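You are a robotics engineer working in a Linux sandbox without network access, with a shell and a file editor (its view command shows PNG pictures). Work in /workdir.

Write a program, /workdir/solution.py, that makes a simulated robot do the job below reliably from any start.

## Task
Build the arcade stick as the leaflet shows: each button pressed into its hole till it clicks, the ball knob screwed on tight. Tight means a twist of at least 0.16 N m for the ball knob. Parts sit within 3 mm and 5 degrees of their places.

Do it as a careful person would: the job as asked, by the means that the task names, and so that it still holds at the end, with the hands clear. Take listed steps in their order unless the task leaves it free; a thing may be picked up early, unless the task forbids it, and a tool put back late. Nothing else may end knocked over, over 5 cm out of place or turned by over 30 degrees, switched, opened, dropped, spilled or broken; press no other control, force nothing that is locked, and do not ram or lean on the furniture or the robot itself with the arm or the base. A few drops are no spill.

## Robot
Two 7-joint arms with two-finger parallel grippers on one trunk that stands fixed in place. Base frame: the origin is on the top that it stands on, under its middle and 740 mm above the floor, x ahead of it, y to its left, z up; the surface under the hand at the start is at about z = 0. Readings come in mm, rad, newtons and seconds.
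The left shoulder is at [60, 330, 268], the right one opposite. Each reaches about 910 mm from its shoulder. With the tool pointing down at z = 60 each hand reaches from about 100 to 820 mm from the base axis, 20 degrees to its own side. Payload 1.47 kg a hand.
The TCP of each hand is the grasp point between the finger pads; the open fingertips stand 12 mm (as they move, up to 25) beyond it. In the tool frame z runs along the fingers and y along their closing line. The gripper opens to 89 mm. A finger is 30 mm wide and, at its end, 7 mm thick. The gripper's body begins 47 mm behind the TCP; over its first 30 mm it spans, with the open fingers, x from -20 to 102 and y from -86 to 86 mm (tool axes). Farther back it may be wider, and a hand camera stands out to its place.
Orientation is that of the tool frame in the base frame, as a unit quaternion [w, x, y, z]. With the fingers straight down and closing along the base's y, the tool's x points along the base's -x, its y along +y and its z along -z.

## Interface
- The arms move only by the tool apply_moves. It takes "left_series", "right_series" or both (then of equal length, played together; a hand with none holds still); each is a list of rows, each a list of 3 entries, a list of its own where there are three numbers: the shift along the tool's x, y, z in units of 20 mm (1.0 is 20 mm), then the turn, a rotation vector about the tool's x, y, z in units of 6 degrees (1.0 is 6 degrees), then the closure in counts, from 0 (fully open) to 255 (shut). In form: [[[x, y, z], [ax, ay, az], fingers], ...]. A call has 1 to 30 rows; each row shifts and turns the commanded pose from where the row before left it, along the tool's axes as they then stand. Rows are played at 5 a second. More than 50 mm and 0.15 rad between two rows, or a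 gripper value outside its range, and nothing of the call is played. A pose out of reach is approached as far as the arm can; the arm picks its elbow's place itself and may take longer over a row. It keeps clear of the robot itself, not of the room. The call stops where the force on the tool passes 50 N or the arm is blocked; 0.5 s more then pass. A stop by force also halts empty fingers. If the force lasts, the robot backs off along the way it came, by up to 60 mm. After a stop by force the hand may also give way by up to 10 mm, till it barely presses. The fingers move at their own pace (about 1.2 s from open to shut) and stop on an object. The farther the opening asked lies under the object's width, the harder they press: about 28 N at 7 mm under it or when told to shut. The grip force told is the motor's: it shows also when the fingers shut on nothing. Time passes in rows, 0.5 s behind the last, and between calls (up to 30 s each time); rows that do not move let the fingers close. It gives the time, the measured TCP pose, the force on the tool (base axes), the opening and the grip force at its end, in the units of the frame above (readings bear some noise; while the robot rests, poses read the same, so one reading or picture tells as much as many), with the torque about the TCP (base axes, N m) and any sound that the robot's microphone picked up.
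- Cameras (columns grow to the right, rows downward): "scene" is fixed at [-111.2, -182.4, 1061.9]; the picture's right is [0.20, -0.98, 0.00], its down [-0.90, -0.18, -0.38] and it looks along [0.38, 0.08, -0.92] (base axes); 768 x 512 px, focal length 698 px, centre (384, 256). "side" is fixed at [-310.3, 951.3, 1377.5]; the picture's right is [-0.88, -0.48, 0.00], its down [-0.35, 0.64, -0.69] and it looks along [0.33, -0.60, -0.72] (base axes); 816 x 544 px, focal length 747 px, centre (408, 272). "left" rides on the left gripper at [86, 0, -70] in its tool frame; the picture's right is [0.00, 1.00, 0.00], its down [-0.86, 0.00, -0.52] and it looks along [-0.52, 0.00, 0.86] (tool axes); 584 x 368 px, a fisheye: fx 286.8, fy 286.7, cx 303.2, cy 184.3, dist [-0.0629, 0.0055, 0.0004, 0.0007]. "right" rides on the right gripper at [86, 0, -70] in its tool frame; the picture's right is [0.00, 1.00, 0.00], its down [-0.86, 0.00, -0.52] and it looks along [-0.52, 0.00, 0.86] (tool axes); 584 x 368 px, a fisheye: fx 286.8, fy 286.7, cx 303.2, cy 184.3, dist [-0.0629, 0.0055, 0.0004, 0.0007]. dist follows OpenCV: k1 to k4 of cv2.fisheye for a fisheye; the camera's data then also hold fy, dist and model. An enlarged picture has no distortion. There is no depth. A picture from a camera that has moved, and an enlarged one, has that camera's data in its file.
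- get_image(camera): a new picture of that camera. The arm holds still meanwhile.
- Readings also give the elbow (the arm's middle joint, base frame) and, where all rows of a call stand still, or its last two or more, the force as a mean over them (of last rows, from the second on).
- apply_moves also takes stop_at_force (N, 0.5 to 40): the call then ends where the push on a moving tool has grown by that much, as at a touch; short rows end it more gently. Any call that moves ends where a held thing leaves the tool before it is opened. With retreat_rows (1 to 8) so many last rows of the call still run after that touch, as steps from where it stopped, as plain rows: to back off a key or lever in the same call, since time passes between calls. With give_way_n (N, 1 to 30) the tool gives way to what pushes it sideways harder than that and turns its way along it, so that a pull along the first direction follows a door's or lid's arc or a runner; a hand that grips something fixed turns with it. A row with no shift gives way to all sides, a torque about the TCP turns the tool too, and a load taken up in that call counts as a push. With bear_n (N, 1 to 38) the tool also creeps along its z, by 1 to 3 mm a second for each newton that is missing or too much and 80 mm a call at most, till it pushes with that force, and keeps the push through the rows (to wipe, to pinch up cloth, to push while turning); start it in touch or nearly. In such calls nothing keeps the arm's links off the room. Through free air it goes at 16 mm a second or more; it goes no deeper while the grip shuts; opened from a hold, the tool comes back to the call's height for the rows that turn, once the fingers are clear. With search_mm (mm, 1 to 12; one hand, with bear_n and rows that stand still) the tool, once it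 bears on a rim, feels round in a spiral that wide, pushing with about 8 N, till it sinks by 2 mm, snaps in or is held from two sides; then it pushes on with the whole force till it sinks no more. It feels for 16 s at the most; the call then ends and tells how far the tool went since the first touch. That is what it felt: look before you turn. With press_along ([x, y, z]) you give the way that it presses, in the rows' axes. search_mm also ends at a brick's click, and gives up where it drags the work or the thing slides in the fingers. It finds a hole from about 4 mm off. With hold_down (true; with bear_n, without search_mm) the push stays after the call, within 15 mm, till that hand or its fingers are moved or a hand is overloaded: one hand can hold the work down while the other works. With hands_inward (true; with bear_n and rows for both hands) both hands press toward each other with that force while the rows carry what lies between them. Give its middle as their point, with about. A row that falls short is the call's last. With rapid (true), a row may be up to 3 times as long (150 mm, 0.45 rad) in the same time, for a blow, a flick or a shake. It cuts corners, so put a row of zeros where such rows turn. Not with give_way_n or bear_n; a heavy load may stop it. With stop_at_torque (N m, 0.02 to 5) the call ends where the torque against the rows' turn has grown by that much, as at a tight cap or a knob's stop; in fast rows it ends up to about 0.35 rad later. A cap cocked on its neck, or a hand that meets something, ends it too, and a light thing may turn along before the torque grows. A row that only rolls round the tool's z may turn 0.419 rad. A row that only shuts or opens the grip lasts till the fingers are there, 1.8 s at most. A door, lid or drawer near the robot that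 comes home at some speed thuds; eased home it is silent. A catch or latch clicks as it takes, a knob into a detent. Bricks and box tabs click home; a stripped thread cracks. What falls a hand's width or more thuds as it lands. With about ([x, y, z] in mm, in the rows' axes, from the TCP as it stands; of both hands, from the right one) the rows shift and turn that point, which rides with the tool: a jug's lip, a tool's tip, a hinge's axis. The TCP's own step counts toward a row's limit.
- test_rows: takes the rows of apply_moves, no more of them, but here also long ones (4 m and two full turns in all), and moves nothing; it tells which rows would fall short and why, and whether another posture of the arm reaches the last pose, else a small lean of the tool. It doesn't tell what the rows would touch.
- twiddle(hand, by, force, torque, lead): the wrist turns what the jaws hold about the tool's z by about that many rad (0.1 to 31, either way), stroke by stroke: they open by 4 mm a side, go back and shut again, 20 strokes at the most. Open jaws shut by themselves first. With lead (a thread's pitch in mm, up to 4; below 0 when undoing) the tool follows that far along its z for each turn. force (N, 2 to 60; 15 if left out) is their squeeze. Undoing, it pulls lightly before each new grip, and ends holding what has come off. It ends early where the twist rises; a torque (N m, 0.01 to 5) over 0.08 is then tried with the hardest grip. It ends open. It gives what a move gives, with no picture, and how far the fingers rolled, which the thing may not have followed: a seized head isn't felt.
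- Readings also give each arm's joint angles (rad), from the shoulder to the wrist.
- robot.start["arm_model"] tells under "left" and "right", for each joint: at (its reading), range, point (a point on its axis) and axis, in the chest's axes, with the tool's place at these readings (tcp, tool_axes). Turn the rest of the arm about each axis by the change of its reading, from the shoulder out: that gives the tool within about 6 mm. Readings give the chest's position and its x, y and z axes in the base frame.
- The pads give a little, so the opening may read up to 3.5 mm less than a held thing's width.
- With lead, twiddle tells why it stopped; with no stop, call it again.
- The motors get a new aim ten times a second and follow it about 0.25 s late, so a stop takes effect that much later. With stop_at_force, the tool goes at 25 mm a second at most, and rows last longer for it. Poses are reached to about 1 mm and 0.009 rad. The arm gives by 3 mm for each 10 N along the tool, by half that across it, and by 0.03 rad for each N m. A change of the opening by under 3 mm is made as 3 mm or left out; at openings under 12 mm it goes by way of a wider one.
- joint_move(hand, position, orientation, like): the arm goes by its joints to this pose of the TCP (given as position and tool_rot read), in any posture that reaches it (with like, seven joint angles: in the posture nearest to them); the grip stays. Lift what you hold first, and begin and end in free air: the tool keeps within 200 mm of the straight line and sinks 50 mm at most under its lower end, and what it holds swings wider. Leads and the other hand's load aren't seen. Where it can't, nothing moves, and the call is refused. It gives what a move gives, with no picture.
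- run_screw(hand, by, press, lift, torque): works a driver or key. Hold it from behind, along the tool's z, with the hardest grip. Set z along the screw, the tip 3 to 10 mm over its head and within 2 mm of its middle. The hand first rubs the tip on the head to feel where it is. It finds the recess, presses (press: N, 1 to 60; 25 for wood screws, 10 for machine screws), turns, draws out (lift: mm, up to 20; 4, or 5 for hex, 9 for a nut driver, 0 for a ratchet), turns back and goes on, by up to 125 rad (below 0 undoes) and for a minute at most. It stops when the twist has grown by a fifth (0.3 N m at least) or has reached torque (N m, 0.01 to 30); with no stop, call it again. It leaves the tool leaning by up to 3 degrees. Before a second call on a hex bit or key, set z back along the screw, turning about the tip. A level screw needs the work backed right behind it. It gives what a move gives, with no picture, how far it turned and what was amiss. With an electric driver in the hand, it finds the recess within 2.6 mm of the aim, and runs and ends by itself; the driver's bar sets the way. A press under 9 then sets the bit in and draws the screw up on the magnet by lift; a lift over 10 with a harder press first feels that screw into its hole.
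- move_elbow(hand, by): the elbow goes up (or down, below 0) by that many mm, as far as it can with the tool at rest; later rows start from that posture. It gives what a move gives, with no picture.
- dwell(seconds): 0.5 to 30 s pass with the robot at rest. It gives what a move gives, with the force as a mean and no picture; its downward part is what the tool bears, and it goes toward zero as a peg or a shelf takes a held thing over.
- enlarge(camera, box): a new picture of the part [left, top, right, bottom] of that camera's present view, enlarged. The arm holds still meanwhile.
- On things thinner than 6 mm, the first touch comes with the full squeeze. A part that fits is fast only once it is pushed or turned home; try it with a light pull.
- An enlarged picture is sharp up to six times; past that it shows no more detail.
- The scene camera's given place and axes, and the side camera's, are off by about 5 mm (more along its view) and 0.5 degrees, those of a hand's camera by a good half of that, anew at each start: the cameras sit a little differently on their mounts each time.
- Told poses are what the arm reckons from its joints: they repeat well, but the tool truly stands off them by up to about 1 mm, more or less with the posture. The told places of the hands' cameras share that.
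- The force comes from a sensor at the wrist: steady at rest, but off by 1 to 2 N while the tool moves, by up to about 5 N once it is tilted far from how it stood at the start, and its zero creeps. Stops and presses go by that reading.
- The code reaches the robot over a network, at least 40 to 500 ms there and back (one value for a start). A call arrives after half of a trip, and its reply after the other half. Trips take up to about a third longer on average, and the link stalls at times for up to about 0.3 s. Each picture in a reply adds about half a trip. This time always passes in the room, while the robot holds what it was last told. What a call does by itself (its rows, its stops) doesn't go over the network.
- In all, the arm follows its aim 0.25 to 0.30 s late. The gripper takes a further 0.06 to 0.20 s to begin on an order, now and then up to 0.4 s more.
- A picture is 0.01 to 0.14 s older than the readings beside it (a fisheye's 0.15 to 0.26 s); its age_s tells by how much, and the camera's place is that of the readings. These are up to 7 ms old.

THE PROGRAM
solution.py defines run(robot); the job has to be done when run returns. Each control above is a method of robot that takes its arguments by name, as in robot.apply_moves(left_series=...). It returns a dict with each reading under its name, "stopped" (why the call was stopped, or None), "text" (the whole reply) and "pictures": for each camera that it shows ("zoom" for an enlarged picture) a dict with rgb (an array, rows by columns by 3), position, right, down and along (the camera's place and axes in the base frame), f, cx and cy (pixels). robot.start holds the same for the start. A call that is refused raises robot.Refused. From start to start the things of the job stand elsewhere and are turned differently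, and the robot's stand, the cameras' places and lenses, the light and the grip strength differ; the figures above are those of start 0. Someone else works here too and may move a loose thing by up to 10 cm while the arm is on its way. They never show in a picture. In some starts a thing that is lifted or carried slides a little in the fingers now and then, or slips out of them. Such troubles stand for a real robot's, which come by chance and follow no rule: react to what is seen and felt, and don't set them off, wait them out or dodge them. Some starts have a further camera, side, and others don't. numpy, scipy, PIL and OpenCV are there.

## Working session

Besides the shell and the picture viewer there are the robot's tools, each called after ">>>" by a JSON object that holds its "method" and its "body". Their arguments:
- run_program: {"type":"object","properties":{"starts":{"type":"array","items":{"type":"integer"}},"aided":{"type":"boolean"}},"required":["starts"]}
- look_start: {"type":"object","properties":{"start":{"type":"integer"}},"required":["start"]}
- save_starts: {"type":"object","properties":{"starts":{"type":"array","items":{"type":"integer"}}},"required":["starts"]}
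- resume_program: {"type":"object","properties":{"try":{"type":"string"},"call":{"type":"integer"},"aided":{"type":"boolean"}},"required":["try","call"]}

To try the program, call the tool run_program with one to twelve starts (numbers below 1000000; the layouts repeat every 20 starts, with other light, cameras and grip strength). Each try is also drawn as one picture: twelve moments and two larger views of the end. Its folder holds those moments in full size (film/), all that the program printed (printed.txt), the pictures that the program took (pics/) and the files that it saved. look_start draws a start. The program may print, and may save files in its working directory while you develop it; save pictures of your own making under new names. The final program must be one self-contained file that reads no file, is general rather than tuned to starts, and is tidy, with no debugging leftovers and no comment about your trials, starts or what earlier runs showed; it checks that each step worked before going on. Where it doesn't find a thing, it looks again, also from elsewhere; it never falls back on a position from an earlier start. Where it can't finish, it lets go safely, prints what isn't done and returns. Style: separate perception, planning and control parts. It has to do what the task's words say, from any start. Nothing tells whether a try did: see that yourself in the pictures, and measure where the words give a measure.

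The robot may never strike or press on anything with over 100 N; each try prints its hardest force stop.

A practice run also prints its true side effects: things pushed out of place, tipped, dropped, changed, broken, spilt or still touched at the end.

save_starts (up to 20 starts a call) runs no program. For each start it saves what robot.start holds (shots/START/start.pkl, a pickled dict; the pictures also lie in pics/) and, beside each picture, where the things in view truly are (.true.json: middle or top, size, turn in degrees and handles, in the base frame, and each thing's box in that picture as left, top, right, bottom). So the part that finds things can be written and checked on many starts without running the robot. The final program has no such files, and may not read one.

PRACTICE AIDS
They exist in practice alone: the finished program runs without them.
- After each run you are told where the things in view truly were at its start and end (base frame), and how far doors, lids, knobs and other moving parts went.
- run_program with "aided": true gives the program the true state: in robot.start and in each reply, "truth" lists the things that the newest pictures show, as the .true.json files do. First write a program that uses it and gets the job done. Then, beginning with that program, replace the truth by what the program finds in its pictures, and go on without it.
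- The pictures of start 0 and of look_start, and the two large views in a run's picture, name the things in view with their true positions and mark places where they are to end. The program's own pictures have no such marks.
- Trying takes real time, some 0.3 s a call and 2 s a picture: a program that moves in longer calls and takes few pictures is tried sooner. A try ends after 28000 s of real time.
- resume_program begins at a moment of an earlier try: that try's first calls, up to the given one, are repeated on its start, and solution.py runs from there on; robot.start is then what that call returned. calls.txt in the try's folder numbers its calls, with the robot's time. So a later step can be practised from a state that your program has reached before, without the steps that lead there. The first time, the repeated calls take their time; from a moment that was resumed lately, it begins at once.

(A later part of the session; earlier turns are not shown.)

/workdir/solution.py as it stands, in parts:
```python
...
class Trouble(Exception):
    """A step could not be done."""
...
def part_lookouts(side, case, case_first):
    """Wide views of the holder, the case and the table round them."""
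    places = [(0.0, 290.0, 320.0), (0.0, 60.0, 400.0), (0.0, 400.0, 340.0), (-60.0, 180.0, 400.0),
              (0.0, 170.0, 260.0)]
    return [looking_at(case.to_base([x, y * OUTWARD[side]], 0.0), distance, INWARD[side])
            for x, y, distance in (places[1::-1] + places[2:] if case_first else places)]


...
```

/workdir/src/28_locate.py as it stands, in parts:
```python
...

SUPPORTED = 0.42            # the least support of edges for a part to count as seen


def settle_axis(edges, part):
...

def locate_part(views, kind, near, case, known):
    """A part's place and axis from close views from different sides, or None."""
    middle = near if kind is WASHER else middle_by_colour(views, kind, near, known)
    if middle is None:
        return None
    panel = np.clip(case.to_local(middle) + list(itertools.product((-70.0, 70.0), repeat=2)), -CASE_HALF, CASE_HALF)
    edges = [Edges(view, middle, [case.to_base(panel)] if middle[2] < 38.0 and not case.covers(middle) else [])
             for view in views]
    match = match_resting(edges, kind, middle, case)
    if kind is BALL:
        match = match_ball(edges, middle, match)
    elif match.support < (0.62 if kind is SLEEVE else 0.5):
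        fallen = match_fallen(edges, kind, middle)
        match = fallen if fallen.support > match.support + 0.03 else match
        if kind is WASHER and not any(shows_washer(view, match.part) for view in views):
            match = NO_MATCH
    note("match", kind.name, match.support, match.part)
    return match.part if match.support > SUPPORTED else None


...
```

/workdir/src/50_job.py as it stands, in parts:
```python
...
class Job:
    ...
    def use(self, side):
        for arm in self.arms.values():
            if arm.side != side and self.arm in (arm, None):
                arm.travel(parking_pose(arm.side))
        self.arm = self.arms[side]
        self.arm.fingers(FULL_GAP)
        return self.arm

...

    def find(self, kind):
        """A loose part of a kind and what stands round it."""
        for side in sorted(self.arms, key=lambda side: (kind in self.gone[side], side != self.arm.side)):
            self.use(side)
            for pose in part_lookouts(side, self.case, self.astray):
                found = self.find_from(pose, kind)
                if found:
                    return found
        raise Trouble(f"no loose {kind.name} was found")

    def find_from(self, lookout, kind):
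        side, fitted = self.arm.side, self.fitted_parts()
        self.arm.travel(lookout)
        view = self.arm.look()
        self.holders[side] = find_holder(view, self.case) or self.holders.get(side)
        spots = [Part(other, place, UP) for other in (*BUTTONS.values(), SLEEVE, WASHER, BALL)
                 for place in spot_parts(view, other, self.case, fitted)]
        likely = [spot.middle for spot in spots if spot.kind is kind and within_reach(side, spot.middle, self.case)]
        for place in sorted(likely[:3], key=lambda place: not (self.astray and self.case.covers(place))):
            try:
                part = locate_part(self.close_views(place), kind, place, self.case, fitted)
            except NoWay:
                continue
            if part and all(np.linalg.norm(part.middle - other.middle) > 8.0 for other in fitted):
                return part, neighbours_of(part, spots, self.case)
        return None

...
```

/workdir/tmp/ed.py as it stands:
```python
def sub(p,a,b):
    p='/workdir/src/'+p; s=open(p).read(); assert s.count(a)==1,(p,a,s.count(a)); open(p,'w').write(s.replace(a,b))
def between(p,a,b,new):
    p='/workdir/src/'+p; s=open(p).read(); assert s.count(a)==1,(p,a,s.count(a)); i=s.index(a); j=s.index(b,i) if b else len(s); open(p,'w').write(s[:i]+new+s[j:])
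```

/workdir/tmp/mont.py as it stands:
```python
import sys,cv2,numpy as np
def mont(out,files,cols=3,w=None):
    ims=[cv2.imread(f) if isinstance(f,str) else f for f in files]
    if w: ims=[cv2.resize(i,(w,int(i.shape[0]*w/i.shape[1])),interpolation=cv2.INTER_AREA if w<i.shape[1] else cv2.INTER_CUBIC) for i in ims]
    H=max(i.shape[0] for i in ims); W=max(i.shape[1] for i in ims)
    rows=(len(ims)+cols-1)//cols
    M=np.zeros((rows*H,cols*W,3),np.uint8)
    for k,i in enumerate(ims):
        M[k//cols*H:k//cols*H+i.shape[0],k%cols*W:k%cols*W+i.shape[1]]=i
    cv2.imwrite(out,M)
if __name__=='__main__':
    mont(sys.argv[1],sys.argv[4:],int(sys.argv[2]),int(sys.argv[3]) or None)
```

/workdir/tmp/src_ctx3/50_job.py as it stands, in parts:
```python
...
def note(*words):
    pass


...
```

```bash
cd /workdir/tmp && python3 - <<'P'
from ed import *
sub('28_locate.py','''SUPPORTED = 0.42            # the least support of edges for a part to count as seen
''','''SUPPORTED = 0.42            # the least support of edges for a part to count as seen
GLIMPSED = 0.34             # the same for a part that a whole search has failed to find
''')
sub('28_locate.py','''def locate_part(views, kind, near, case, known):''','''def locate_part(views, kind, near, case, known, least_support):''')
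sub('28_locate.py','''    note("match", kind.name, match.support, match.part)
    return match.part if match.support > SUPPORTED else None''','''    note("match", kind.name, match.support, match.part)
    return match.part if match.support > least_support else None''')
between('50_job.py','    def find(self, kind):','        side, fitted = self.arm.side','''    def find(self, kind):
        """A loose part of a kind and what stands round it."""
        for least_support in (SUPPORTED, GLIMPSED):
            for side in sorted(self.arms, key=lambda side: (kind in self.gone[side], side != self.arm.side)):
                self.use(side)
                for pose in part_lookouts(side, self.case, self.astray):
                    found = self.find_from(pose, kind, least_support)
                    if found:
                        return found
        raise Trouble(f"no loose {kind.name} was found")

    def find_from(self, lookout, kind, least_support):
''')
sub('50_job.py','''kind, place, self.case, fitted)
            except NoWay''','''kind, place, self.case, fitted, least_support)
            except NoWay''')
P
cd /workdir; ./build.sh && python3 tmp/lint.py; grep -n "note\|debug\|trial\|open(" solution.py; cp solution.py tmp/clean_ctx7b.py; cp -r src tmp/src_ctx7b; md5sum solution.py; sed -n '/^ATTEMPTS/,/def look_for_case/p' solution.py
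```

```text
7ff145d01c691a305fde69491aeb9d64  solution.py
ATTEMPTS = 6
SETBACKS = (Trouble, ValueError, cv2.error)     # the last two come of pictures with nothing to fit to


class Job:
    """Works through the leaflet with one arm at a time; the other waits at its side."""

    def __init__(self, robot):
        self.arms = {side: Arm(robot, side) for side in INWARD}
        self.arm = None
        self.case = None
        self.holders = {}
        self.done = []
        self.astray = False     # whether the part of this step may have been left on the case
        self.failed = []        # grasps of this step that came to nothing
        self.held = None        # the part between the fingers, in the tool frame
        self.first_ball = None  # the ball as it was first seen, on its peg
        self.gone = {side: set() for side in INWARD}    # kinds of which a side seems to have no more

    def use(self, side):
        for arm in self.arms.values():
            if arm.side != side and self.arm in (arm, None):
                arm.travel(parking_pose(arm.side))
        self.arm = self.arms[side]
        self.arm.fingers(FULL_GAP)
        return self.arm

    def fitted_parts(self):
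        return [standing(step.kind, self.case.to_base(step.place), step.home_z) for step in self.done]

    def surroundings(self, spots=()):
        return Surroundings(self.case, [holder for holder in self.holders.values() if holder],
                            posts_of(self.fitted_parts()) + posts_of(spots, 12.0))

    # ---- looking

    def look_for_case(self):
```

>>> {"method": "run_program", "body": {"starts": [115,100,101,102,103,104,105,106,107,108,109,110]}}

```text
start 115: the program ran to its end; ended at 1072 s after 625 calls; force stops 0; side effects: none; picture: runs/046_start115/film.png
truly, at the start (base frame, mm): shaft sleeve middle [337.0, 396.0, 33.0], turned -90.0 degrees; dust washer middle [337.0, 332.0, 29.0], turned -90.0 degrees; green arcade button middle [215.0, 391.0, 20.0], turned -90.0 degrees; red arcade button middle [215.0, 329.0, 20.0], turned -90.0 degrees; yellow arcade button middle [273.0, 391.0, 20.0], turned -90.0 degrees; blue arcade button middle [273.0, 329.0, 20.0], turned -90.0 degrees; yellow arcade button middle [223.0, -101.0, 20.0], turned -91.0 degrees; blue arcade button middle [230.0, -271.0, 16.0], turned -22.0 degrees; red arcade button middle [281.0, -102.0, 20.0], turned -91.0 degrees; green arcade button middle [290.0, -251.0, 16.0], turned -158.0 degrees; ball knob middle [345.0, -134.0, 37.0], turned -91.0 degrees; arcade stick leaflet middle [581.0, -141.0, 133.0], turned -94.0 degrees; green lead middle [344.0, 620.0, 3.0]; teal t-shirt middle [530.0, 234.0, 46.0], its own corners (two of the hem, then the upper outer ends) [[629.0, 191.0, 2.0], [597.0, 210.0, 2.0], [627.0, 273.0, 31.0], [626.0, 260.0, 4.0]], the middle of its top edge [472.0, 255.0, 79.0], 13% lying open; sleeve holder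 middle [277.0, 360.0, 16.0], turned -90.0 degrees; arcade stick case middle [282.0, 110.0, 45.0], turned -90.0 degrees
truly, at the end (base frame, mm): shaft sleeve middle [282.0, 198.0, 65.0], turned -90.0 degrees; dust washer middle [282.0, 198.0, 53.0], turned -90.0 degrees; green arcade button middle [311.0, 34.0, 44.0], turned -180.0 degrees; red arcade button middle [297.0, 110.0, 44.0], turned -152.0 degrees; yellow arcade button middle [272.0, 73.0, 44.0], turned -90.0 degrees; blue arcade button middle [265.0, -5.0, 44.0], turned -102.0 degrees; yellow arcade button middle [311.0, 73.0, 44.0], turned -91.0 degrees; blue arcade button middle [304.0, -5.0, 44.0], turned 9.0 degrees; red arcade button middle [258.0, 110.0, 44.0], turned -44.0 degrees; green arcade button middle [272.0, 34.0, 44.0], turned -144.0 degrees; ball knob middle [282.0, 198.0, 97.0], turned -89.0 degrees; sleeve holder middle [277.0, 360.0, 16.0], turned -90.0 degrees; blue lead middle [344.0, -495.0, 3.0]; blue jack plug middle [217.0, -473.0, 7.0], turned 94.0 degrees; blue jack plug middle [217.0, -517.0, 7.0], turned -94.0 degrees; green jack plug middle [217.0, 598.0, 7.0], turned -101.0 degrees
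The arcade stick is built.

start 100: the program ran to its end; ended at 1063 s after 618 calls; force stops 0; side effects: none; picture: runs/046_start100/film.png
truly, at the start (base frame, mm): shaft sleeve middle [337.0, 196.0, 33.0], turned -90.0 degrees; dust washer middle [337.0, 132.0, 29.0], turned -90.0 degrees; green arcade button middle [215.0, 191.0, 20.0], turned -90.0 degrees; red arcade button middle [215.0, 129.0, 20.0], turned -90.0 degrees; yellow arcade button middle [238.0, 247.0, 16.0], turned -34.0 degrees; blue arcade button middle [273.0, 129.0, 20.0], turned -90.0 degrees; yellow arcade button middle [215.0, -309.0, 20.0], turned -90.0 degrees; blue arcade button middle [284.0, -464.0, 16.0], turned 23.0 degrees; red arcade button middle [273.0, -309.0, 20.0], turned -90.0 degrees; green arcade button middle [226.0, -421.0, 16.0], turned 84.0 degrees; ball knob middle [337.0, -340.0, 37.0], turned -90.0 degrees; teal t-shirt middle [530.0, 34.0, 46.0], its own corners (two of the hem, then the upper outer ends) [[629.0, -9.0, 2.0], [597.0, 10.0, 2.0], [627.0, 73.0, 31.0], [626.0, 60.0, 4.0]], the middle of its top edge [472.0, 55.0, 79.0], 13% lying open; arcade stick case middle [282.0, -90.0, 45.0], turned -90.0 degrees; arcade stick leaflet middle [517.0, -357.0, 133.0], turned -91.0 degrees; sleeve holder middle [277.0, 160.0, 16.0], turned -90.0 degrees; ball holder middle [277.0, -340.0, 14.0], turned -90.0 degrees
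truly, at the end (base frame, mm): shaft sleeve middle [282.0, -2.0, 65.0], turned -90.0 degrees; dust washer middle [282.0, -1.0, 53.0], turned -90.0 degrees; green arcade button middle [311.0, -166.0, 44.0], turned -90.0 degrees; red arcade button middle [297.0, -90.0, 44.0], turned -128.0 degrees; yellow arcade button middle [272.0, -127.0, 44.0], turned -33.0 degrees; blue arcade button middle [265.0, -205.0, 44.0], turned -90.0 degrees; yellow arcade button middle [311.0, -127.0, 44.0], turned -45.0 degrees; blue arcade button middle [304.0, -205.0, 44.0], turned 27.0 degrees; red arcade button middle [258.0, -90.0, 44.0], turned -46.0 degrees; green arcade button middle [272.0, -166.0, 44.0], turned -135.0 degrees; ball knob middle [282.0, -2.0, 97.0], turned -89.0 degrees; green lead middle [344.0, 420.0, 3.0]; ball holder middle [277.0, -340.0, 14.0], turned -90.0 degrees; green jack plug middle [217.0, 398.0, 7.0], turned -101.0 degrees; green jack plug middle [217.0, 442.0, 7.0], turned -111.0 degrees; yellow lead middle [344.0, 490.0, 3.0]
The arcade stick is built.

start 101: the program ran to its end; ended at 1104 s after 624 calls; force stops 0; side effects: none; picture: runs/046_start101/film.png
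truly, at the start (base frame, mm): shaft sleeve middle [337.0, 346.0, 33.0], turned -90.0 degrees; dust washer middle [337.0, 282.0, 29.0], turned -90.0 degrees; green arcade button middle [215.0, 341.0, 20.0], turned -90.0 degrees; red arcade button middle [215.0, 279.0, 20.0], turned -90.0 degrees; yellow arcade button middle [281.0, 401.0, 16.0], turned 130.0 degrees; blue arcade button middle [273.0, 279.0, 20.0], turned -90.0 degrees; yellow arcade button middle [213.0, -147.0, 20.0], turned -94.0 degrees; blue arcade button middle [208.0, -209.0, 20.0], turned -94.0 degrees; red arcade button middle [309.0, -296.0, 16.0], turned -23.0 degrees; green arcade button middle [238.0, -302.0, 16.0], turned 27.0 degrees; ball knob middle [332.0, -187.0, 37.0], turned -94.0 degrees; sleeve holder middle [277.0, 310.0, 16.0], turned -90.0 degrees; arcade stick case middle [282.0, 60.0, 45.0], turned -90.0 degrees; arcade stick leaflet middle [577.0, -193.0, 133.0], turned -84.0 degrees; teal t-shirt middle [530.0, 184.0, 46.0], its own corners (two of the hem, then the upper outer ends) [[629.0, 141.0, 2.0], [597.0, 160.0, 2.0], [627.0, 223.0, 31.0], [626.0, 210.0, 4.0]], the middle of its top edge [472.0, 205.0, 79.0], 13% lying open; ball holder middle [272.0, -183.0, 14.0], turned -94.0 degrees
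truly, at the end (base frame, mm): shaft sleeve middle [282.0, 148.0, 65.0], turned -90.0 degrees; dust washer middle [282.0, 148.0, 53.0], turned -90.0 degrees; green arcade button middle [311.0, -16.0, 44.0], turned -152.0 degrees; red arcade button middle [297.0, 60.0, 44.0], turned -151.0 degrees; yellow arcade button middle [272.0, 23.0, 44.0], turned 134.0 degrees; blue arcade button middle [265.0, -55.0, 44.0], turned -90.0 degrees; yellow arcade button middle [311.0, 23.0, 44.0], turned -98.0 degrees; blue arcade button middle [304.0, -55.0, 44.0], turned -80.0 degrees; red arcade button middle [258.0, 60.0, 44.0], turned -26.0 degrees; green arcade button middle [272.0, -16.0, 44.0], turned 56.0 degrees; ball knob middle [282.0, 148.0, 97.0], turned -93.0 degrees; sleeve holder middle [277.0, 310.0, 16.0], turned -90.0 degrees; blue jack plug middle [217.0, -523.0, 7.0], turned 94.0 degrees; blue lead middle [344.0, -545.0, 3.0]; green jack plug middle [217.0, 548.0, 7.0], turned -101.0 degrees; green lead middle [344.0, 570.0, 3.0]
The arcade stick is built.

start 102: the program ran to its end; ended at 1119 s after 620 calls; force stops 0; side effects: none; picture: runs/046_start102/film.png
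truly, at the start (base frame, mm): shaft sleeve middle [338.0, 281.0, 33.0], turned -90.0 degrees; dust washer middle [338.0, 217.0, 29.0], turned -90.0 degrees; green arcade button middle [216.0, 276.0, 20.0], turned -90.0 degrees; red arcade button middle [216.0, 214.0, 20.0], turned -90.0 degrees; yellow arcade button middle [267.0, 354.0, 16.0], turned 114.0 degrees; blue arcade button middle [275.0, 276.0, 20.0], turned 142.0 degrees; yellow arcade button middle [215.0, -209.0, 20.0], turned -90.0 degrees; blue arcade button middle [215.0, -271.0, 20.0], turned -90.0 degrees; red arcade button middle [273.0, -209.0, 20.0], turned -90.0 degrees; green arcade button middle [254.0, -360.0, 16.0], turned -58.0 degrees; ball knob middle [337.0, -240.0, 37.0], turned -90.0 degrees; arcade stick leaflet middle [527.0, -292.0, 133.0], turned -97.0 degrees; red lead middle [344.0, 660.0, 3.0]; yellow lead middle [344.0, 590.0, 3.0]; red jack plug middle [217.0, 638.0, 7.0], turned -95.0 degrees; yellow jack plug middle [217.0, 612.0, 7.0], turned -96.0 degrees
truly, at the end (base frame, mm): shaft sleeve middle [281.0, 98.0, 65.0], turned -90.0 degrees; dust washer middle [282.0, 98.0, 53.0], turned -90.0 degrees; green arcade button middle [311.0, -66.0, 44.0], turned -135.0 degrees; red arcade button middle [297.0, 10.0, 44.0], turned -90.0 degrees; yellow arcade button middle [272.0, -27.0, 44.0], turned 68.0 degrees; blue arcade button middle [265.0, -105.0, 44.0], turned 143.0 degrees; yellow arcade button middle [311.0, -27.0, 44.0], turned -89.0 degrees; blue arcade button middle [304.0, -105.0, 44.0], turned -45.0 degrees; red arcade button middle [258.0, 10.0, 44.0], turned -47.0 degrees; green arcade button middle [272.0, -66.0, 44.0], turned -9.0 degrees; ball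 knob middle [282.0, 98.0, 97.0], turned -89.0 degrees; green lead middle [344.0, 520.0, 3.0]; arcade stick leaflet middle [527.0, -292.0, 133.0], turned -97.0 degrees; sleeve holder middle [278.0, 245.0, 16.0], turned -90.0 degrees; ball holder middle [277.0, -240.0, 14.0], turned -90.0 degrees; blue jack plug middle [217.0, -573.0, 7.0], turned 94.0 degrees
The arcade stick is built.

start 103: the program ran to its end; ended at 1086 s after 636 calls; force stops 0; side effects: none; picture: runs/046_start103/film.png
truly, at the start (base frame, mm): shaft sleeve middle [337.0, 343.0, 33.0], turned -85.0 degrees; dust washer middle [342.0, 279.0, 29.0], turned -85.0 degrees; green arcade button middle [216.0, 327.0, 20.0], turned -85.0 degrees; red arcade button middle [221.0, 265.0, 20.0], turned -85.0 degrees; yellow arcade button middle [273.0, 332.0, 20.0], turned -85.0 degrees; blue arcade button middle [259.0, 403.0, 16.0], turned -112.0 degrees; yellow arcade button middle [222.0, -155.0, 20.0], turned -88.0 degrees; blue arcade button middle [297.0, -324.0, 16.0], turned 80.0 degrees; red arcade button middle [279.0, -153.0, 20.0], turned -88.0 degrees; green arcade button middle [282.0, -215.0, 20.0], turned -88.0 degrees; ball knob middle [345.0, -181.0, 37.0], turned -88.0 degrees; arcade stick leaflet middle [533.0, -150.0, 133.0], turned -97.0 degrees; arcade stick case middle [282.0, 60.0, 45.0], turned -90.0 degrees; sleeve holder middle [280.0, 302.0, 16.0], turned -85.0 degrees; teal t-shirt middle [530.0, 184.0, 46.0], its own corners (two of the hem, then the upper outer ends) [[629.0, 141.0, 2.0], [597.0, 160.0, 2.0], [627.0, 223.0, 31.0], [626.0, 210.0, 4.0]], the middle of its top edge [472.0, 205.0, 79.0], 13% lying open; ball holder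 middle [285.0, -183.0, 14.0], turned -88.0 degrees
truly, at the end (base frame, mm): shaft sleeve middle [282.0, 148.0, 65.0], turned -90.0 degrees; dust washer middle [281.0, 148.0, 53.0], turned -87.0 degrees; green arcade button middle [311.0, -16.0, 44.0], turned -152.0 degrees; red arcade button middle [297.0, 60.0, 44.0], turned -117.0 degrees; yellow arcade button middle [272.0, 23.0, 44.0], turned -132.0 degrees; blue arcade button middle [265.0, -55.0, 44.0], turned -154.0 degrees; yellow arcade button middle [311.0, 23.0, 44.0], turned -87.0 degrees; blue arcade button middle [304.0, -55.0, 44.0], turned 82.0 degrees; red arcade button middle [258.0, 60.0, 44.0], turned -44.0 degrees; green arcade button middle [272.0, -16.0, 44.0], turned -87.0 degrees; ball knob middle [282.0, 148.0, 97.0], turned -81.0 degrees; sleeve holder middle [280.0, 302.0, 16.0], turned -85.0 degrees; blue jack plug middle [217.0, -523.0, 7.0], turned 94.0 degrees; blue lead middle [344.0, -545.0, 3.0]; green jack plug middle [217.0, 548.0, 7.0], turned -101.0 degrees; green lead middle [344.0, 570.0, 3.0]
The arcade stick is built.

start 104: the program ran to its end; ended at 1179 s after 628 calls; force stops 0; side effects: none; picture: runs/046_start104/film.png
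truly, at the start (base frame, mm): shaft sleeve middle [337.0, 346.0, 33.0], turned -90.0 degrees; dust washer middle [337.0, 282.0, 29.0], turned -90.0 degrees; green arcade button middle [215.0, 341.0, 20.0], turned -90.0 degrees; red arcade button middle [215.0, 279.0, 20.0], turned -90.0 degrees; yellow arcade button middle [271.0, 399.0, 16.0], turned -88.0 degrees; blue arcade button middle [274.0, 341.0, 20.0], turned 87.0 degrees; yellow arcade button middle [215.0, -159.0, 20.0], turned -90.0 degrees; blue arcade button middle [246.0, -310.0, 16.0], turned 23.0 degrees; red arcade button middle [273.0, -159.0, 20.0], turned -90.0 degrees; green arcade button middle [273.0, -221.0, 20.0], turned -90.0 degrees; ball knob middle [337.0, -190.0, 37.0], turned -90.0 degrees; arcade stick case middle [282.0, 60.0, 45.0], turned -90.0 degrees; sleeve holder middle [277.0, 310.0, 16.0], turned -90.0 degrees; arcade stick leaflet middle [520.0, -185.0, 133.0], turned -89.0 degrees; ball holder middle [277.0, -190.0, 14.0], turned -90.0 degrees; teal t-shirt middle [530.0, 184.0, 46.0], its own corners (two of the hem, then the upper outer ends) [[629.0, 141.0, 2.0], [597.0, 160.0, 2.0], [627.0, 223.0, 31.0], [626.0, 210.0, 4.0]], the middle of its top edge [472.0, 205.0, 79.0], 13% lying open
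truly, at the end (base frame, mm): shaft sleeve middle [282.0, 148.0, 65.0], turned -90.0 degrees; dust washer middle [282.0, 148.0, 53.0], turned -90.0 degrees; green arcade button middle [311.0, -16.0, 44.0], turned -149.0 degrees; red arcade button middle [297.0, 60.0, 44.0], turned -151.0 degrees; yellow arcade button middle [272.0, 23.0, 44.0], turned -86.0 degrees; blue arcade button middle [265.0, -55.0, 44.0], turned 72.0 degrees; yellow arcade button middle [311.0, 23.0, 44.0], turned -96.0 degrees; blue arcade button middle [304.0, -55.0, 44.0], turned 80.0 degrees; red arcade button middle [258.0, 60.0, 44.0], turned -48.0 degrees; green arcade button middle [272.0, -16.0, 44.0], turned -90.0 degrees; ball knob middle [282.0, 148.0, 97.0], turned -89.0 degrees; sleeve holder middle [278.0, 310.0, 16.0], turned -90.0 degrees; blue jack plug middle [217.0, -523.0, 7.0], turned 94.0 degrees; blue lead middle [344.0, -545.0, 3.0]; green jack plug middle [217.0, 548.0, 7.0], turned -101.0 degrees; green lead middle [344.0, 570.0, 3.0]
The arcade stick is built.

start 105: the program ran to its end; ended at 1022 s after 620 calls; force stops 0; side effects: none; picture: runs/046_start105/film.png
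truly, at the start (base frame, mm): shaft sleeve middle [337.0, 296.0, 33.0], turned -90.0 degrees; dust washer middle [337.0, 232.0, 29.0], turned -90.0 degrees; green arcade button middle [215.0, 291.0, 20.0], turned -90.0 degrees; red arcade button middle [215.0, 229.0, 20.0], turned -90.0 degrees; yellow arcade button middle [273.0, 291.0, 20.0], turned -90.0 degrees; blue arcade button middle [273.0, 229.0, 20.0], turned -90.0 degrees; yellow arcade button middle [232.0, -202.0, 20.0], turned -89.0 degrees; blue arcade button middle [256.0, -353.0, 16.0], turned 155.0 degrees; red arcade button middle [290.0, -201.0, 20.0], turned -89.0 degrees; green arcade button middle [291.0, -263.0, 20.0], turned -89.0 degrees; ball knob middle [355.0, -231.0, 37.0], turned -89.0 degrees; teal t-shirt middle [530.0, 134.0, 46.0], its own corners (two of the hem, then the upper outer ends) [[629.0, 91.0, 2.0], [597.0, 110.0, 2.0], [627.0, 173.0, 31.0], [626.0, 160.0, 4.0]], the middle of its top edge [472.0, 155.0, 79.0], 13% lying open; sleeve holder middle [277.0, 260.0, 16.0], turned -90.0 degrees; arcade stick leaflet middle [556.0, -211.0, 133.0], turned -101.0 degrees; arcade stick case middle [282.0, 10.0, 45.0], turned -90.0 degrees; ball holder middle [295.0, -232.0, 14.0], turned -89.0 degrees
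truly, at the end (base frame, mm): shaft sleeve middle [282.0, 98.0, 65.0], turned -90.0 degrees; dust washer middle [282.0, 98.0, 53.0], turned -90.0 degrees; green arcade button middle [311.0, -66.0, 44.0], turned -124.0 degrees; red arcade button middle [297.0, 10.0, 44.0], turned -133.0 degrees; yellow arcade button middle [272.0, -27.0, 44.0], turned -135.0 degrees; blue arcade button middle [265.0, -105.0, 44.0], turned -90.0 degrees; yellow arcade button middle [311.0, -27.0, 44.0], turned -88.0 degrees; blue arcade button middle [304.0, -105.0, 44.0], turned -159.0 degrees; red arcade button middle [258.0, 10.0, 44.0], turned -45.0 degrees; green arcade button middle [272.0, -66.0, 44.0], turned -89.0 degrees; ball knob middle [282.0, 98.0, 97.0], turned -89.0 degrees; green jack plug middle [217.0, 498.0, 7.0], turned -101.0 degrees; green lead middle [344.0, 520.0, 3.0]; sleeve holder middle [277.0, 261.0, 16.0], turned -90.0 degrees; green jack plug middle [217.0, 542.0, 7.0], turned -111.0 degrees; ball holder middle [295.0, -232.0, 14.0], turned -89.0 degrees
The arcade stick is built.

start 106: the program ran to its end; ended at 1200 s after 639 calls; force stops 0; side effects: none; picture: runs/046_start106/film.png
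truly, at the start (base frame, mm): shaft sleeve middle [337.0, 296.0, 33.0], turned -90.0 degrees; dust washer middle [337.0, 232.0, 29.0], turned -90.0 degrees; green arcade button middle [215.0, 291.0, 20.0], turned -90.0 degrees; red arcade button middle [215.0, 229.0, 20.0], turned -90.0 degrees; yellow arcade button middle [273.0, 291.0, 20.0], turned -90.0 degrees; blue arcade button middle [273.0, 229.0, 20.0], turned -90.0 degrees; yellow arcade button middle [236.0, -352.0, 16.0], turned -131.0 degrees; blue arcade button middle [316.0, -351.0, 16.0], turned 153.0 degrees; red arcade button middle [273.0, -209.0, 20.0], turned -90.0 degrees; green arcade button middle [273.0, -271.0, 20.0], turned -90.0 degrees; ball knob middle [337.0, -240.0, 37.0], turned -90.0 degrees; teal t-shirt middle [530.0, 134.0, 46.0], its own corners (two of the hem, then the upper outer ends) [[629.0, 91.0, 2.0], [597.0, 110.0, 2.0], [627.0, 173.0, 31.0], [626.0, 160.0, 4.0]], the middle of its top edge [472.0, 155.0, 79.0], 13% lying open; arcade stick leaflet middle [547.0, -220.0, 133.0], turned -87.0 degrees; arcade stick case middle [282.0, 10.0, 45.0], turned -90.0 degrees; ball holder middle [277.0, -240.0, 14.0], turned -90.0 degrees; sleeve holder middle [277.0, 260.0, 16.0], turned -90.0 degrees
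truly, at the end (base frame, mm): shaft sleeve middle [282.0, 98.0, 65.0], turned -90.0 degrees; dust washer middle [282.0, 98.0, 53.0], turned -90.0 degrees; green arcade button middle [311.0, -66.0, 44.0], turned -118.0 degrees; red arcade button middle [297.0, 10.0, 44.0], turned -135.0 degrees; yellow arcade button middle [272.0, -27.0, 44.0], turned -135.0 degrees; blue arcade button middle [265.0, -105.0, 44.0], turned -90.0 degrees; yellow arcade button middle [311.0, -27.0, 44.0], turned -71.0 degrees; blue arcade button middle [304.0, -105.0, 44.0], turned 152.0 degrees; red arcade button middle [258.0, 10.0, 44.0], turned -90.0 degrees; green arcade button middle [272.0, -66.0, 44.0], turned -90.0 degrees; ball knob middle [282.0, 98.0, 97.0], turned -89.0 degrees; green jack plug middle [217.0, 498.0, 7.0], turned -101.0 degrees; green lead middle [344.0, 520.0, 3.0]; sleeve holder middle [276.0, 260.0, 16.0], turned -90.0 degrees; green jack plug middle [217.0, 542.0, 7.0], turned -111.0 degrees; ball holder middle [276.0, -240.0, 14.0], turned -90.0 degrees
The arcade stick is built.

start 107: the program ran to its end; ended at 1147 s after 629 calls; force stops 0; side effects: none; picture: runs/046_start107/film.png
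truly, at the start (base frame, mm): shaft sleeve middle [337.0, 196.0, 33.0], turned -90.0 degrees; dust washer middle [337.0, 132.0, 29.0], turned -90.0 degrees; green arcade button middle [215.0, 191.0, 20.0], turned -90.0 degrees; red arcade button middle [215.0, 129.0, 20.0], turned -90.0 degrees; yellow arcade button middle [273.0, 191.0, 20.0], turned -90.0 degrees; blue arcade button middle [273.0, 129.0, 20.0], turned -90.0 degrees; yellow arcade button middle [215.0, -309.0, 20.0], turned -90.0 degrees; blue arcade button middle [297.0, -450.0, 16.0], turned 83.0 degrees; red arcade button middle [273.0, -309.0, 20.0], turned -90.0 degrees; green arcade button middle [238.0, -424.0, 16.0], turned 37.0 degrees; ball knob middle [337.0, -340.0, 37.0], turned -90.0 degrees; teal t-shirt middle [530.0, 34.0, 46.0], its own corners (two of the hem, then the upper outer ends) [[629.0, -9.0, 2.0], [597.0, 10.0, 2.0], [627.0, 73.0, 31.0], [626.0, 60.0, 4.0]], the middle of its top edge [472.0, 55.0, 79.0], 13% lying open; sleeve holder middle [277.0, 160.0, 16.0], turned -90.0 degrees; arcade stick leaflet middle [555.0, -304.0, 133.0], turned -99.0 degrees; arcade stick case middle [282.0, -90.0, 45.0], turned -90.0 degrees; ball holder middle [277.0, -340.0, 14.0], turned -90.0 degrees
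truly, at the end (base frame, mm): shaft sleeve middle [283.0, -2.0, 65.0], turned -90.0 degrees; dust washer middle [282.0, -3.0, 53.0], turned -90.0 degrees; green arcade button middle [311.0, -166.0, 44.0], turned -90.0 degrees; red arcade button middle [297.0, -90.0, 44.0], turned -90.0 degrees; yellow arcade button middle [272.0, -127.0, 44.0], turned -45.0 degrees; blue arcade button middle [265.0, -205.0, 44.0], turned -90.0 degrees; yellow arcade button middle [311.0, -127.0, 44.0], turned -45.0 degrees; blue arcade button middle [304.0, -205.0, 44.0], turned 80.0 degrees; red arcade button middle [258.0, -90.0, 44.0], turned -46.0 degrees; green arcade button middle [272.0, -166.0, 44.0], turned 143.0 degrees; ball knob middle [283.0, -2.0, 97.0], turned -89.0 degrees; green lead middle [344.0, 420.0, 3.0]; ball holder middle [277.0, -340.0, 14.0], turned -90.0 degrees; green jack plug middle [217.0, 398.0, 7.0], turned -101.0 degrees; green jack plug middle [217.0, 442.0, 7.0], turned -111.0 degrees; yellow lead middle [344.0, 490.0, 3.0]
The arcade stick is built.

start 108: the program ran to its end; ended at 1157 s after 620 calls; force stops 0; side effects: none; picture: runs/046_start108/film.png
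truly, at the start (base frame, mm): shaft sleeve middle [337.0, 296.0, 33.0], turned -90.0 degrees; dust washer middle [337.0, 232.0, 29.0], turned -90.0 degrees; green arcade button middle [215.0, 291.0, 20.0], turned -90.0 degrees; red arcade button middle [215.0, 229.0, 20.0], turned -90.0 degrees; yellow arcade button middle [273.0, 291.0, 20.0], turned -90.0 degrees; blue arcade button middle [262.0, 355.0, 16.0], turned 174.0 degrees; yellow arcade button middle [219.0, -202.0, 20.0], turned -94.0 degrees; blue arcade button middle [215.0, -264.0, 20.0], turned -94.0 degrees; red arcade button middle [277.0, -207.0, 20.0], turned -94.0 degrees; green arcade button middle [224.0, -356.0, 16.0], turned 29.0 degrees; ball knob middle [339.0, -242.0, 37.0], turned -94.0 degrees; arcade stick leaflet middle [552.0, -216.0, 133.0], turned -94.0 degrees; ball holder middle [279.0, -238.0, 14.0], turned -94.0 degrees; arcade stick case middle [282.0, 10.0, 45.0], turned -90.0 degrees; sleeve holder middle [277.0, 260.0, 16.0], turned -90.0 degrees; teal t-shirt middle [530.0, 134.0, 46.0], its own corners (two of the hem, then the upper outer ends) [[629.0, 91.0, 2.0], [597.0, 110.0, 2.0], [627.0, 173.0, 31.0], [626.0, 160.0, 4.0]], the middle of its top edge [472.0, 155.0, 79.0], 13% lying open
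truly, at the end (base frame, mm): shaft sleeve middle [281.0, 98.0, 65.0], turned -79.0 degrees; dust washer middle [281.0, 98.0, 53.0], turned -90.0 degrees; green arcade button middle [311.0, -66.0, 44.0], turned -117.0 degrees; red arcade button middle [297.0, 10.0, 44.0], turned -117.0 degrees; yellow arcade button middle [272.0, -27.0, 44.0], turned -90.0 degrees; blue arcade button middle [265.0, -105.0, 44.0], turned 103.0 degrees; yellow arcade button middle [311.0, -27.0, 44.0], turned -62.0 degrees; blue arcade button middle [304.0, -105.0, 44.0], turned -48.0 degrees; red arcade button middle [258.0, 10.0, 44.0], turned -45.0 degrees; green arcade button middle [272.0, -66.0, 44.0], turned 119.0 degrees; ball knob middle [282.0, 98.0, 97.0], turned -94.0 degrees; green jack plug middle [217.0, 498.0, 7.0], turned -101.0 degrees; green lead middle [344.0, 520.0, 3.0]; sleeve holder middle [276.0, 260.0, 16.0], turned -90.0 degrees; green jack plug middle [217.0, 542.0, 7.0], turned -111.0 degrees; ball holder middle [278.0, -238.0, 14.0], turned -94.0 degrees
The arcade stick is built.

start 109: the program ran to its end; ended at 1084 s after 641 calls; force stops 0; side effects: none; picture: runs/046_start109/film.png
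truly, at the start (base frame, mm): shaft sleeve middle [337.0, 246.0, 33.0], turned -90.0 degrees; dust washer middle [337.0, 182.0, 29.0], turned -90.0 degrees; green arcade button middle [215.0, 241.0, 20.0], turned -90.0 degrees; red arcade button middle [215.0, 179.0, 20.0], turned -90.0 degrees; yellow arcade button middle [273.0, 241.0, 20.0], turned -90.0 degrees; blue arcade button middle [232.0, 295.0, 16.0], turned -120.0 degrees; yellow arcade button middle [223.0, -250.0, 20.0], turned -91.0 degrees; blue arcade button middle [256.0, -376.0, 16.0], turned -6.0 degrees; red arcade button middle [281.0, -250.0, 20.0], turned -91.0 degrees; green arcade button middle [281.0, -312.0, 20.0], turned -91.0 degrees; ball knob middle [345.0, -282.0, 37.0], turned -91.0 degrees; teal t-shirt middle [530.0, 84.0, 46.0], its own corners (two of the hem, then the upper outer ends) [[629.0, 41.0, 2.0], [597.0, 60.0, 2.0], [627.0, 123.0, 31.0], [626.0, 110.0, 4.0]], the middle of its top edge [472.0, 105.0, 79.0], 13% lying open; sleeve holder middle [277.0, 210.0, 16.0], turned -90.0 degrees; arcade stick case middle [282.0, -40.0, 45.0], turned -90.0 degrees; ball holder middle [285.0, -281.0, 14.0], turned -91.0 degrees; arcade stick leaflet middle [558.0, -306.0, 133.0], turned -96.0 degrees
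truly, at the end (base frame, mm): shaft sleeve middle [282.0, 48.0, 65.0], turned -90.0 degrees; dust washer middle [281.0, 48.0, 53.0], turned -90.0 degrees; green arcade button middle [311.0, -116.0, 44.0], turned -104.0 degrees; red arcade button middle [297.0, -40.0, 44.0], turned -90.0 degrees; yellow arcade button middle [272.0, -77.0, 44.0], turned -90.0 degrees; blue arcade button middle [265.0, -155.0, 44.0], turned -117.0 degrees; yellow arcade button middle [311.0, -77.0, 44.0], turned -28.0 degrees; blue arcade button middle [304.0, -155.0, 44.0], turned 100.0 degrees; red arcade button middle [258.0, -40.0, 44.0], turned -44.0 degrees; green arcade button middle [272.0, -116.0, 44.0], turned -91.0 degrees; ball knob middle [282.0, 48.0, 97.0], turned -88.0 degrees; green lead middle [344.0, 470.0, 3.0]; green jack plug middle [217.0, 448.0, 7.0], turned -101.0 degrees; green jack plug middle [217.0, 492.0, 7.0], turned -111.0 degrees; ball holder middle [285.0, -281.0, 14.0], turned -91.0 degrees; yellow jack plug middle [217.0, 518.0, 7.0], turned -114.0 degrees
The arcade stick is built.

start 110: the program ran to its end; ended at 1111 s after 660 calls; force stops 0; side effects: none; picture: runs/046_start110/film.png
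truly, at the start (base frame, mm): shaft sleeve middle [337.0, 346.0, 33.0], turned -90.0 degrees; dust washer middle [337.0, 282.0, 29.0], turned -90.0 degrees; green arcade button middle [215.0, 341.0, 20.0], turned -90.0 degrees; red arcade button middle [215.0, 279.0, 20.0], turned -90.0 degrees; yellow arcade button middle [273.0, 341.0, 20.0], turned -90.0 degrees; blue arcade button middle [273.0, 279.0, 20.0], turned -90.0 degrees; yellow arcade button middle [241.0, -316.0, 16.0], turned 165.0 degrees; blue arcade button middle [215.0, -221.0, 20.0], turned -90.0 degrees; red arcade button middle [273.0, -159.0, 20.0], turned -90.0 degrees; green arcade button middle [315.0, -324.0, 16.0], turned -28.0 degrees; ball knob middle [337.0, -190.0, 37.0], turned -90.0 degrees; arcade stick leaflet middle [566.0, -155.0, 133.0], turned -85.0 degrees; arcade stick case middle [282.0, 60.0, 45.0], turned -90.0 degrees; sleeve holder middle [277.0, 310.0, 16.0], turned -90.0 degrees; ball holder middle [277.0, -190.0, 14.0], turned -90.0 degrees; teal t-shirt middle [530.0, 184.0, 46.0], its own corners (two of the hem, then the upper outer ends) [[629.0, 141.0, 2.0], [597.0, 160.0, 2.0], [627.0, 223.0, 31.0], [626.0, 210.0, 4.0]], the middle of its top edge [472.0, 205.0, 79.0], 13% lying open
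truly, at the end (base frame, mm): shaft sleeve middle [282.0, 148.0, 65.0], turned -90.0 degrees; dust washer middle [282.0, 148.0, 53.0], turned -90.0 degrees; green arcade button middle [311.0, -16.0, 44.0], turned -152.0 degrees; red arcade button middle [297.0, 60.0, 44.0], turned -152.0 degrees; yellow arcade button middle [272.0, 23.0, 44.0], turned -135.0 degrees; blue arcade button middle [265.0, -55.0, 44.0], turned -90.0 degrees; yellow arcade button middle [311.0, 23.0, 44.0], turned -100.0 degrees; blue arcade button middle [304.0, -55.0, 44.0], turned -76.0 degrees; red arcade button middle [258.0, 60.0, 44.0], turned -90.0 degrees; green arcade button middle [272.0, -16.0, 44.0], turned -26.0 degrees; ball knob middle [281.0, 148.0, 97.0], turned -88.0 degrees; sleeve holder middle [277.0, 310.0, 16.0], turned -90.0 degrees; blue jack plug middle [217.0, -523.0, 7.0], turned 94.0 degrees; blue lead middle [344.0, -545.0, 3.0]; green jack plug middle [217.0, 548.0, 7.0], turned -101.0 degrees; green lead middle [344.0, 570.0, 3.0]
The arcade stick is built.
```

```bash
cd /workdir; md5sum solution.py tmp/clean_ctx7b.py; for r in runs/046_* runs/045_start81 runs/045_start78 runs/041_start70 runs/041_start61; do echo "$r test_rows $(grep -c test_rows $r/calls.txt) looks $(grep -c get_image $r/calls.txt) zooms $(grep -c enlarge $r/calls.txt) twiddle $(grep -c twiddle $r/calls.txt) | $(cat $r/printed.txt | tr '\n' ' ' | cut -c1-150)"; done; ls runs/046_start110; python3 - <<'P'
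import glob,sys
sys.path.insert(0,'/workdir/tmp')
from mont import mont
fs=[]
for r in sorted(glob.glob('/workdir/runs/046_*')):
    z=sorted(glob.glob(r+'/pics/*_zoom.png'),key=lambda f:int(f.split('/')[-1].split('_')[0]))
    fs.append(z[-2])
mont('/workdir/tmp/m1.png',fs,4,260)
P
```

```text
7ff145d01c691a305fde69491aeb9d64  solution.py
7ff145d01c691a305fde69491aeb9d64  tmp/clean_ctx7b.py
runs/046_start100 test_rows 11 looks 22 zooms 78 twiddle 4 | The arcade stick is built. 
runs/046_start101 test_rows 11 looks 22 zooms 78 twiddle 4 | The arcade stick is built. 
runs/046_start102 test_rows 11 looks 22 zooms 78 twiddle 4 | The arcade stick is built. 
runs/046_start103 test_rows 11 looks 22 zooms 78 twiddle 4 | The arcade stick is built. 
runs/046_start104 test_rows 11 looks 22 zooms 78 twiddle 4 | The arcade stick is built. 
runs/046_start105 test_rows 11 looks 22 zooms 78 twiddle 4 | The arcade stick is built. 
runs/046_start106 test_rows 11 looks 22 zooms 80 twiddle 4 | The arcade stick is built. 
runs/046_start107 test_rows 11 looks 22 zooms 78 twiddle 4 | The arcade stick is built. 
runs/046_start108 test_rows 11 looks 22 zooms 78 twiddle 4 | The arcade stick is built. 
runs/046_start109 test_rows 11 looks 22 zooms 78 twiddle 4 | The arcade stick is built. 
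runs/046_start110 test_rows 12 looks 25 zooms 82 twiddle 4 | The arcade stick is built. 
runs/046_start115 test_rows 11 looks 22 zooms 78 twiddle 4 | The arcade stick is built. 
runs/045_start81 test_rows 12 looks 25 zooms 82 twiddle 4 | The arcade stick is built. 
runs/045_start78 test_rows 11 looks 22 zooms 78 twiddle 4 | The arcade stick is built. 
runs/041_start70 test_rows 12 looks 25 zooms 82 twiddle 4 | The arcade stick is built. 
runs/041_start61 test_rows 11 looks 22 zooms 78 twiddle 4 | The arcade stick is built. 
calls.txt
film
film.png
pics
printed.txt
solution.py
```

View /workdir/tmp/m1.png

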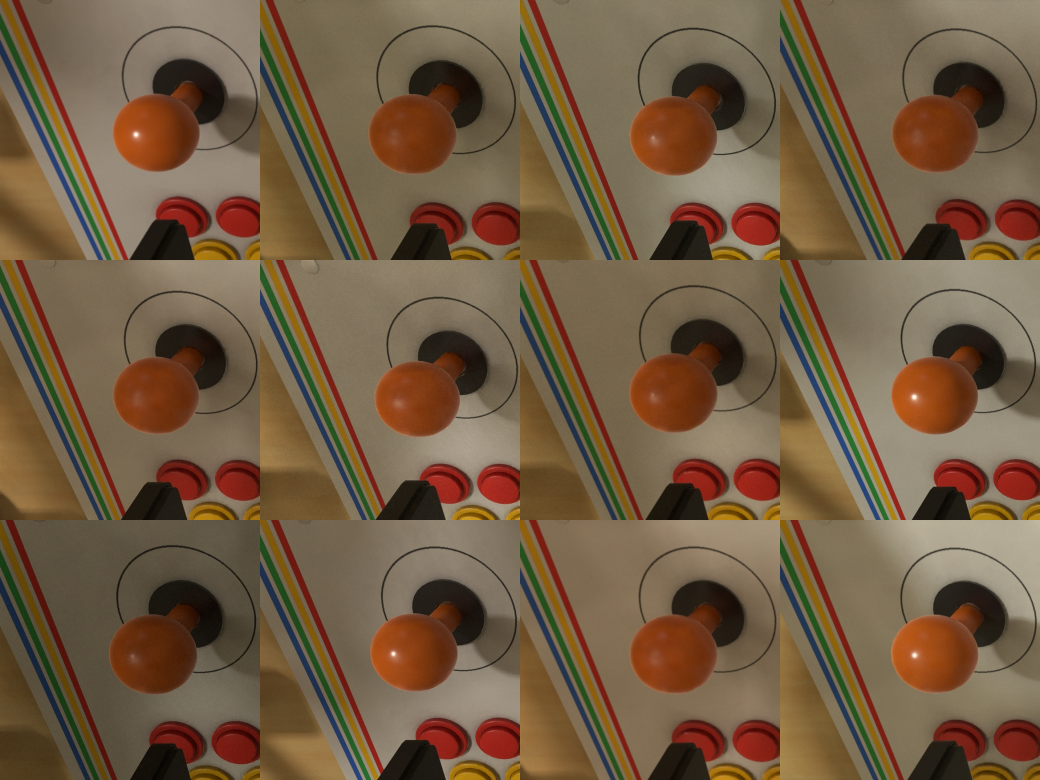

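```bash
cd /workdir && for r in 110 106 105; do echo "== $r"; awk '{c=$4; k=(c=="apply_moves"?"a":c=="joint_move"?"j":c=="dwell"?"":c=="enlarge"?"Z":c=="get_image"?"L":c=="test_rows"?"\n"$1":T":c=="twiddle"?"W":"?"); printf "%s",k}' runs/046_start$r/calls.txt; echo; done
```

```text
== 110
jjLjZjZjZjZjZjZjjZjZjZjZjZjZjLjZjZaj
56:TaaaaaaaaajZZaaaaaaaaaaajZjZaaaaaaaaaaajjLjZjZaj
112:TaaaaaaaaajZZaaaaaaaaaaajZjZaaaaaaaajLjZjZaj
163:TaaaaaajZZaaaaaaaajZjZaaaaaaaaaaajajLjZjZaj
214:TaaaaaaaaaajLajZjZjLjLjZjZaj
250:TaaaaaaaaajZZaaaaaaaaaajZjZaaaaaaaajLjZjZaj
300:TaaaaaaaaajZZaaaaaaaaaaajZjZaaaaaaaaaajajLjZjZaj
356:TaaaaajZZaaaaaaaaaaajZjZaaaaaaaajLjZjZaj
403:TaaaaajZZaaaaaaaaaaajZjZaaaaaaaaaaajajLjZjZaj
456:TaaaaaaaaajZZaaaaaaajZjZaaaaaaaaaaaajLjLjLjLjLjajLjZjZaj
525:TaaaaaaaaajZZaaaaaaaaaaajZjZjLjZjZaj
568:TaaaaaaaaajZZaaaaaaaaajZjZjLjLjLjLjLjjLjZjZaj
626:TaaaaaaaaajZZaaaaaaWWWWaaajZjZj
== 106
jjLjZjZjZjZjZjZjjZjZjZjZjZjZjLjZjZaj
56:TaaaaaaaaajZZaaaaaaaaaaajZjZaaaaaaaaaaajjLjZjZaj
112:TaaaaaaajZZaaaaaaaajZjZaaaaaaaaaaaajLjZjZaj
162:TaaaaajZZaaaaaaaaaaajZjZaaaaaaajajLjZjZaj
211:TaaaaaaaaajZZaaaaaaaaaaajZjZaaaaaaaaaaaajLjZjZaj
266:TaaaaaaaaajZZaaaaaaajZjZaaaaaaaaaaajajLjZjZaj
319:TaaaaaaaaajZZaaaaaaaajZjZaaaaaaaaaaaajLjZjZaj
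371:TaaaaaaaaajZZaaaaaaaaaaajZjZaaaaaaaaajajLjZjZaj
426:TaaaaajZZaaaaaaaaaaajZjZaaaaaaaaaaaajLjLjLjLjLjajLjZjZaj
495:TaaaaaaaaajZZaaaaaaaaaaajZjZjLjZjZaj
538:TaaaaajZZaaaaaaaaaaajZjZjLjLjLjLjLjjLjZjZaj
594:TaaaaaaaaajZZaaaaaaajZZaaaaaaWWWWaaajZjZj
== 105
jjLjZjZjZjZjZjZjjZjZjZjZjZjZjLjZjZaj
56:TaaaaaaaaajZZaaaaaaaaaaajZjZaaaaaaajjLjZjZaj
108:TaaaaaaaaajZZaaaaaaajZjZaaaaaaaaaaajLjZjZaj
158:TaaaaaaaaajZZaaaaaaaaaaajZjZaaaaaaajajLjZjZaj
211:TaaaaaaaaajZZaaaaaaaaaaajZjZaaaaaaaaaaaajLjZjZaj
266:TaaaaajZZaaaaaaaaaaajZjZaaaaaaaaaaajajLjZjZaj
319:TaaaaaaaaajZZaaaaaaaaaaajZjZaaaaaaaaaaaajLjZjZaj
374:TaaaaaaajZZaaaaaaaajZjZaaaaaaaaaaajajLjZjZaj
426:TaaaaaaaajZZaaaaaaaaaajZjZaaaaaaaaaaaajLjLjLjLjLjajLjZjZaj
497:TaaaaaaajZZaaaaaaajZjZjLjZjZaj
534:TaaaaajZZaaaaaaaaaaajZjZjLjLjLjLjLjjLjZjZaj
590:TaaaaajZZaaaaaaWWWWaaajZjZj
```

```bash
cd /workdir && ls runs/046_start110/pics | grep png | awk -F_ '$1+0>=200 && $1+0<=250' | tr '\n' ' '; echo; ls runs/046_start106/pics | grep png | awk -F_ '$1+0>=595' | tr '\n' ' '; python3 - <<'P'
import glob,sys
sys.path.insert(0,'/workdir/tmp')
from mont import mont
n=lambda f:int(f.split('/')[-1].split('_')[0])
a=sorted([f for f in glob.glob('/workdir/runs/046_start110/pics/*.png') if 200<=n(f)<=250],key=n)
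calls={int(l.split()[0]):l.split()[3] for l in open('/workdir/runs/046_start110/calls.txt')}
print([ (k,v) for k,v in calls.items() if 195<=k<=250 and v in('get_image','enlarge')])
P
```

```text
202_zoom.png 203_zoom.png 216_zoom.png 219_zoom.png 237_right.png 241_zoom.png 244_zoom.png 
600_zoom.png 601_zoom.png 616_zoom.png 619_zoom.png 622_left.png 625_left.png 628_left.png 631_left.png 634_left.png 639_right.png 643_zoom.png 646_zoom.png 662_zoom.png 663_zoom.png 673_zoom.png 674_zoom.png 693_zoom.png 696_zoom.png [(204, 'get_image'), (207, 'enlarge'), (210, 'enlarge'), (227, 'get_image'), (231, 'enlarge'), (234, 'enlarge'), (237, 'get_image'), (240, 'get_image'), (243, 'enlarge'), (246, 'enlarge')]
```

```bash
cd /workdir && python3 - <<'P'
import glob,sys,cv2
sys.path.insert(0,'/workdir/tmp')
from mont import mont
n=lambda f:int(f.split('/')[-1].split('_')[0])
def pics(r):
    a=sorted([f for f in glob.glob(f'/workdir/runs/046_start{r}/pics/*.png') if n(f)>0],key=n)
    c=[int(l.split()[0]) for l in open(f'/workdir/runs/046_start{r}/calls.txt') if l.split()[3] in('get_image','enlarge')]
    print(len(a),len(c)); return dict(zip(c,a))
p=pics(110); q=pics(106)
ks=[k for k in q if k>594][:4]; print(ks)
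sq=lambda f:cv2.resize(cv2.imread(f),(520,328))
two=lambda a,b:cv2.copyMakeBorder(cv2.hconcat([cv2.resize(cv2.imread(f),(260,260)) for f in(a,b)]),0,68,0,0,cv2.BORDER_CONSTANT)
mont('/workdir/tmp/m1.png',[sq(p[204]),sq(p[240]),two(q[ks[0]],q[ks[1]]),two(q[ks[2]],q[ks[3]])],2,None)
P
```

```text
107 107
102 102
[606, 607, 617, 618]
```

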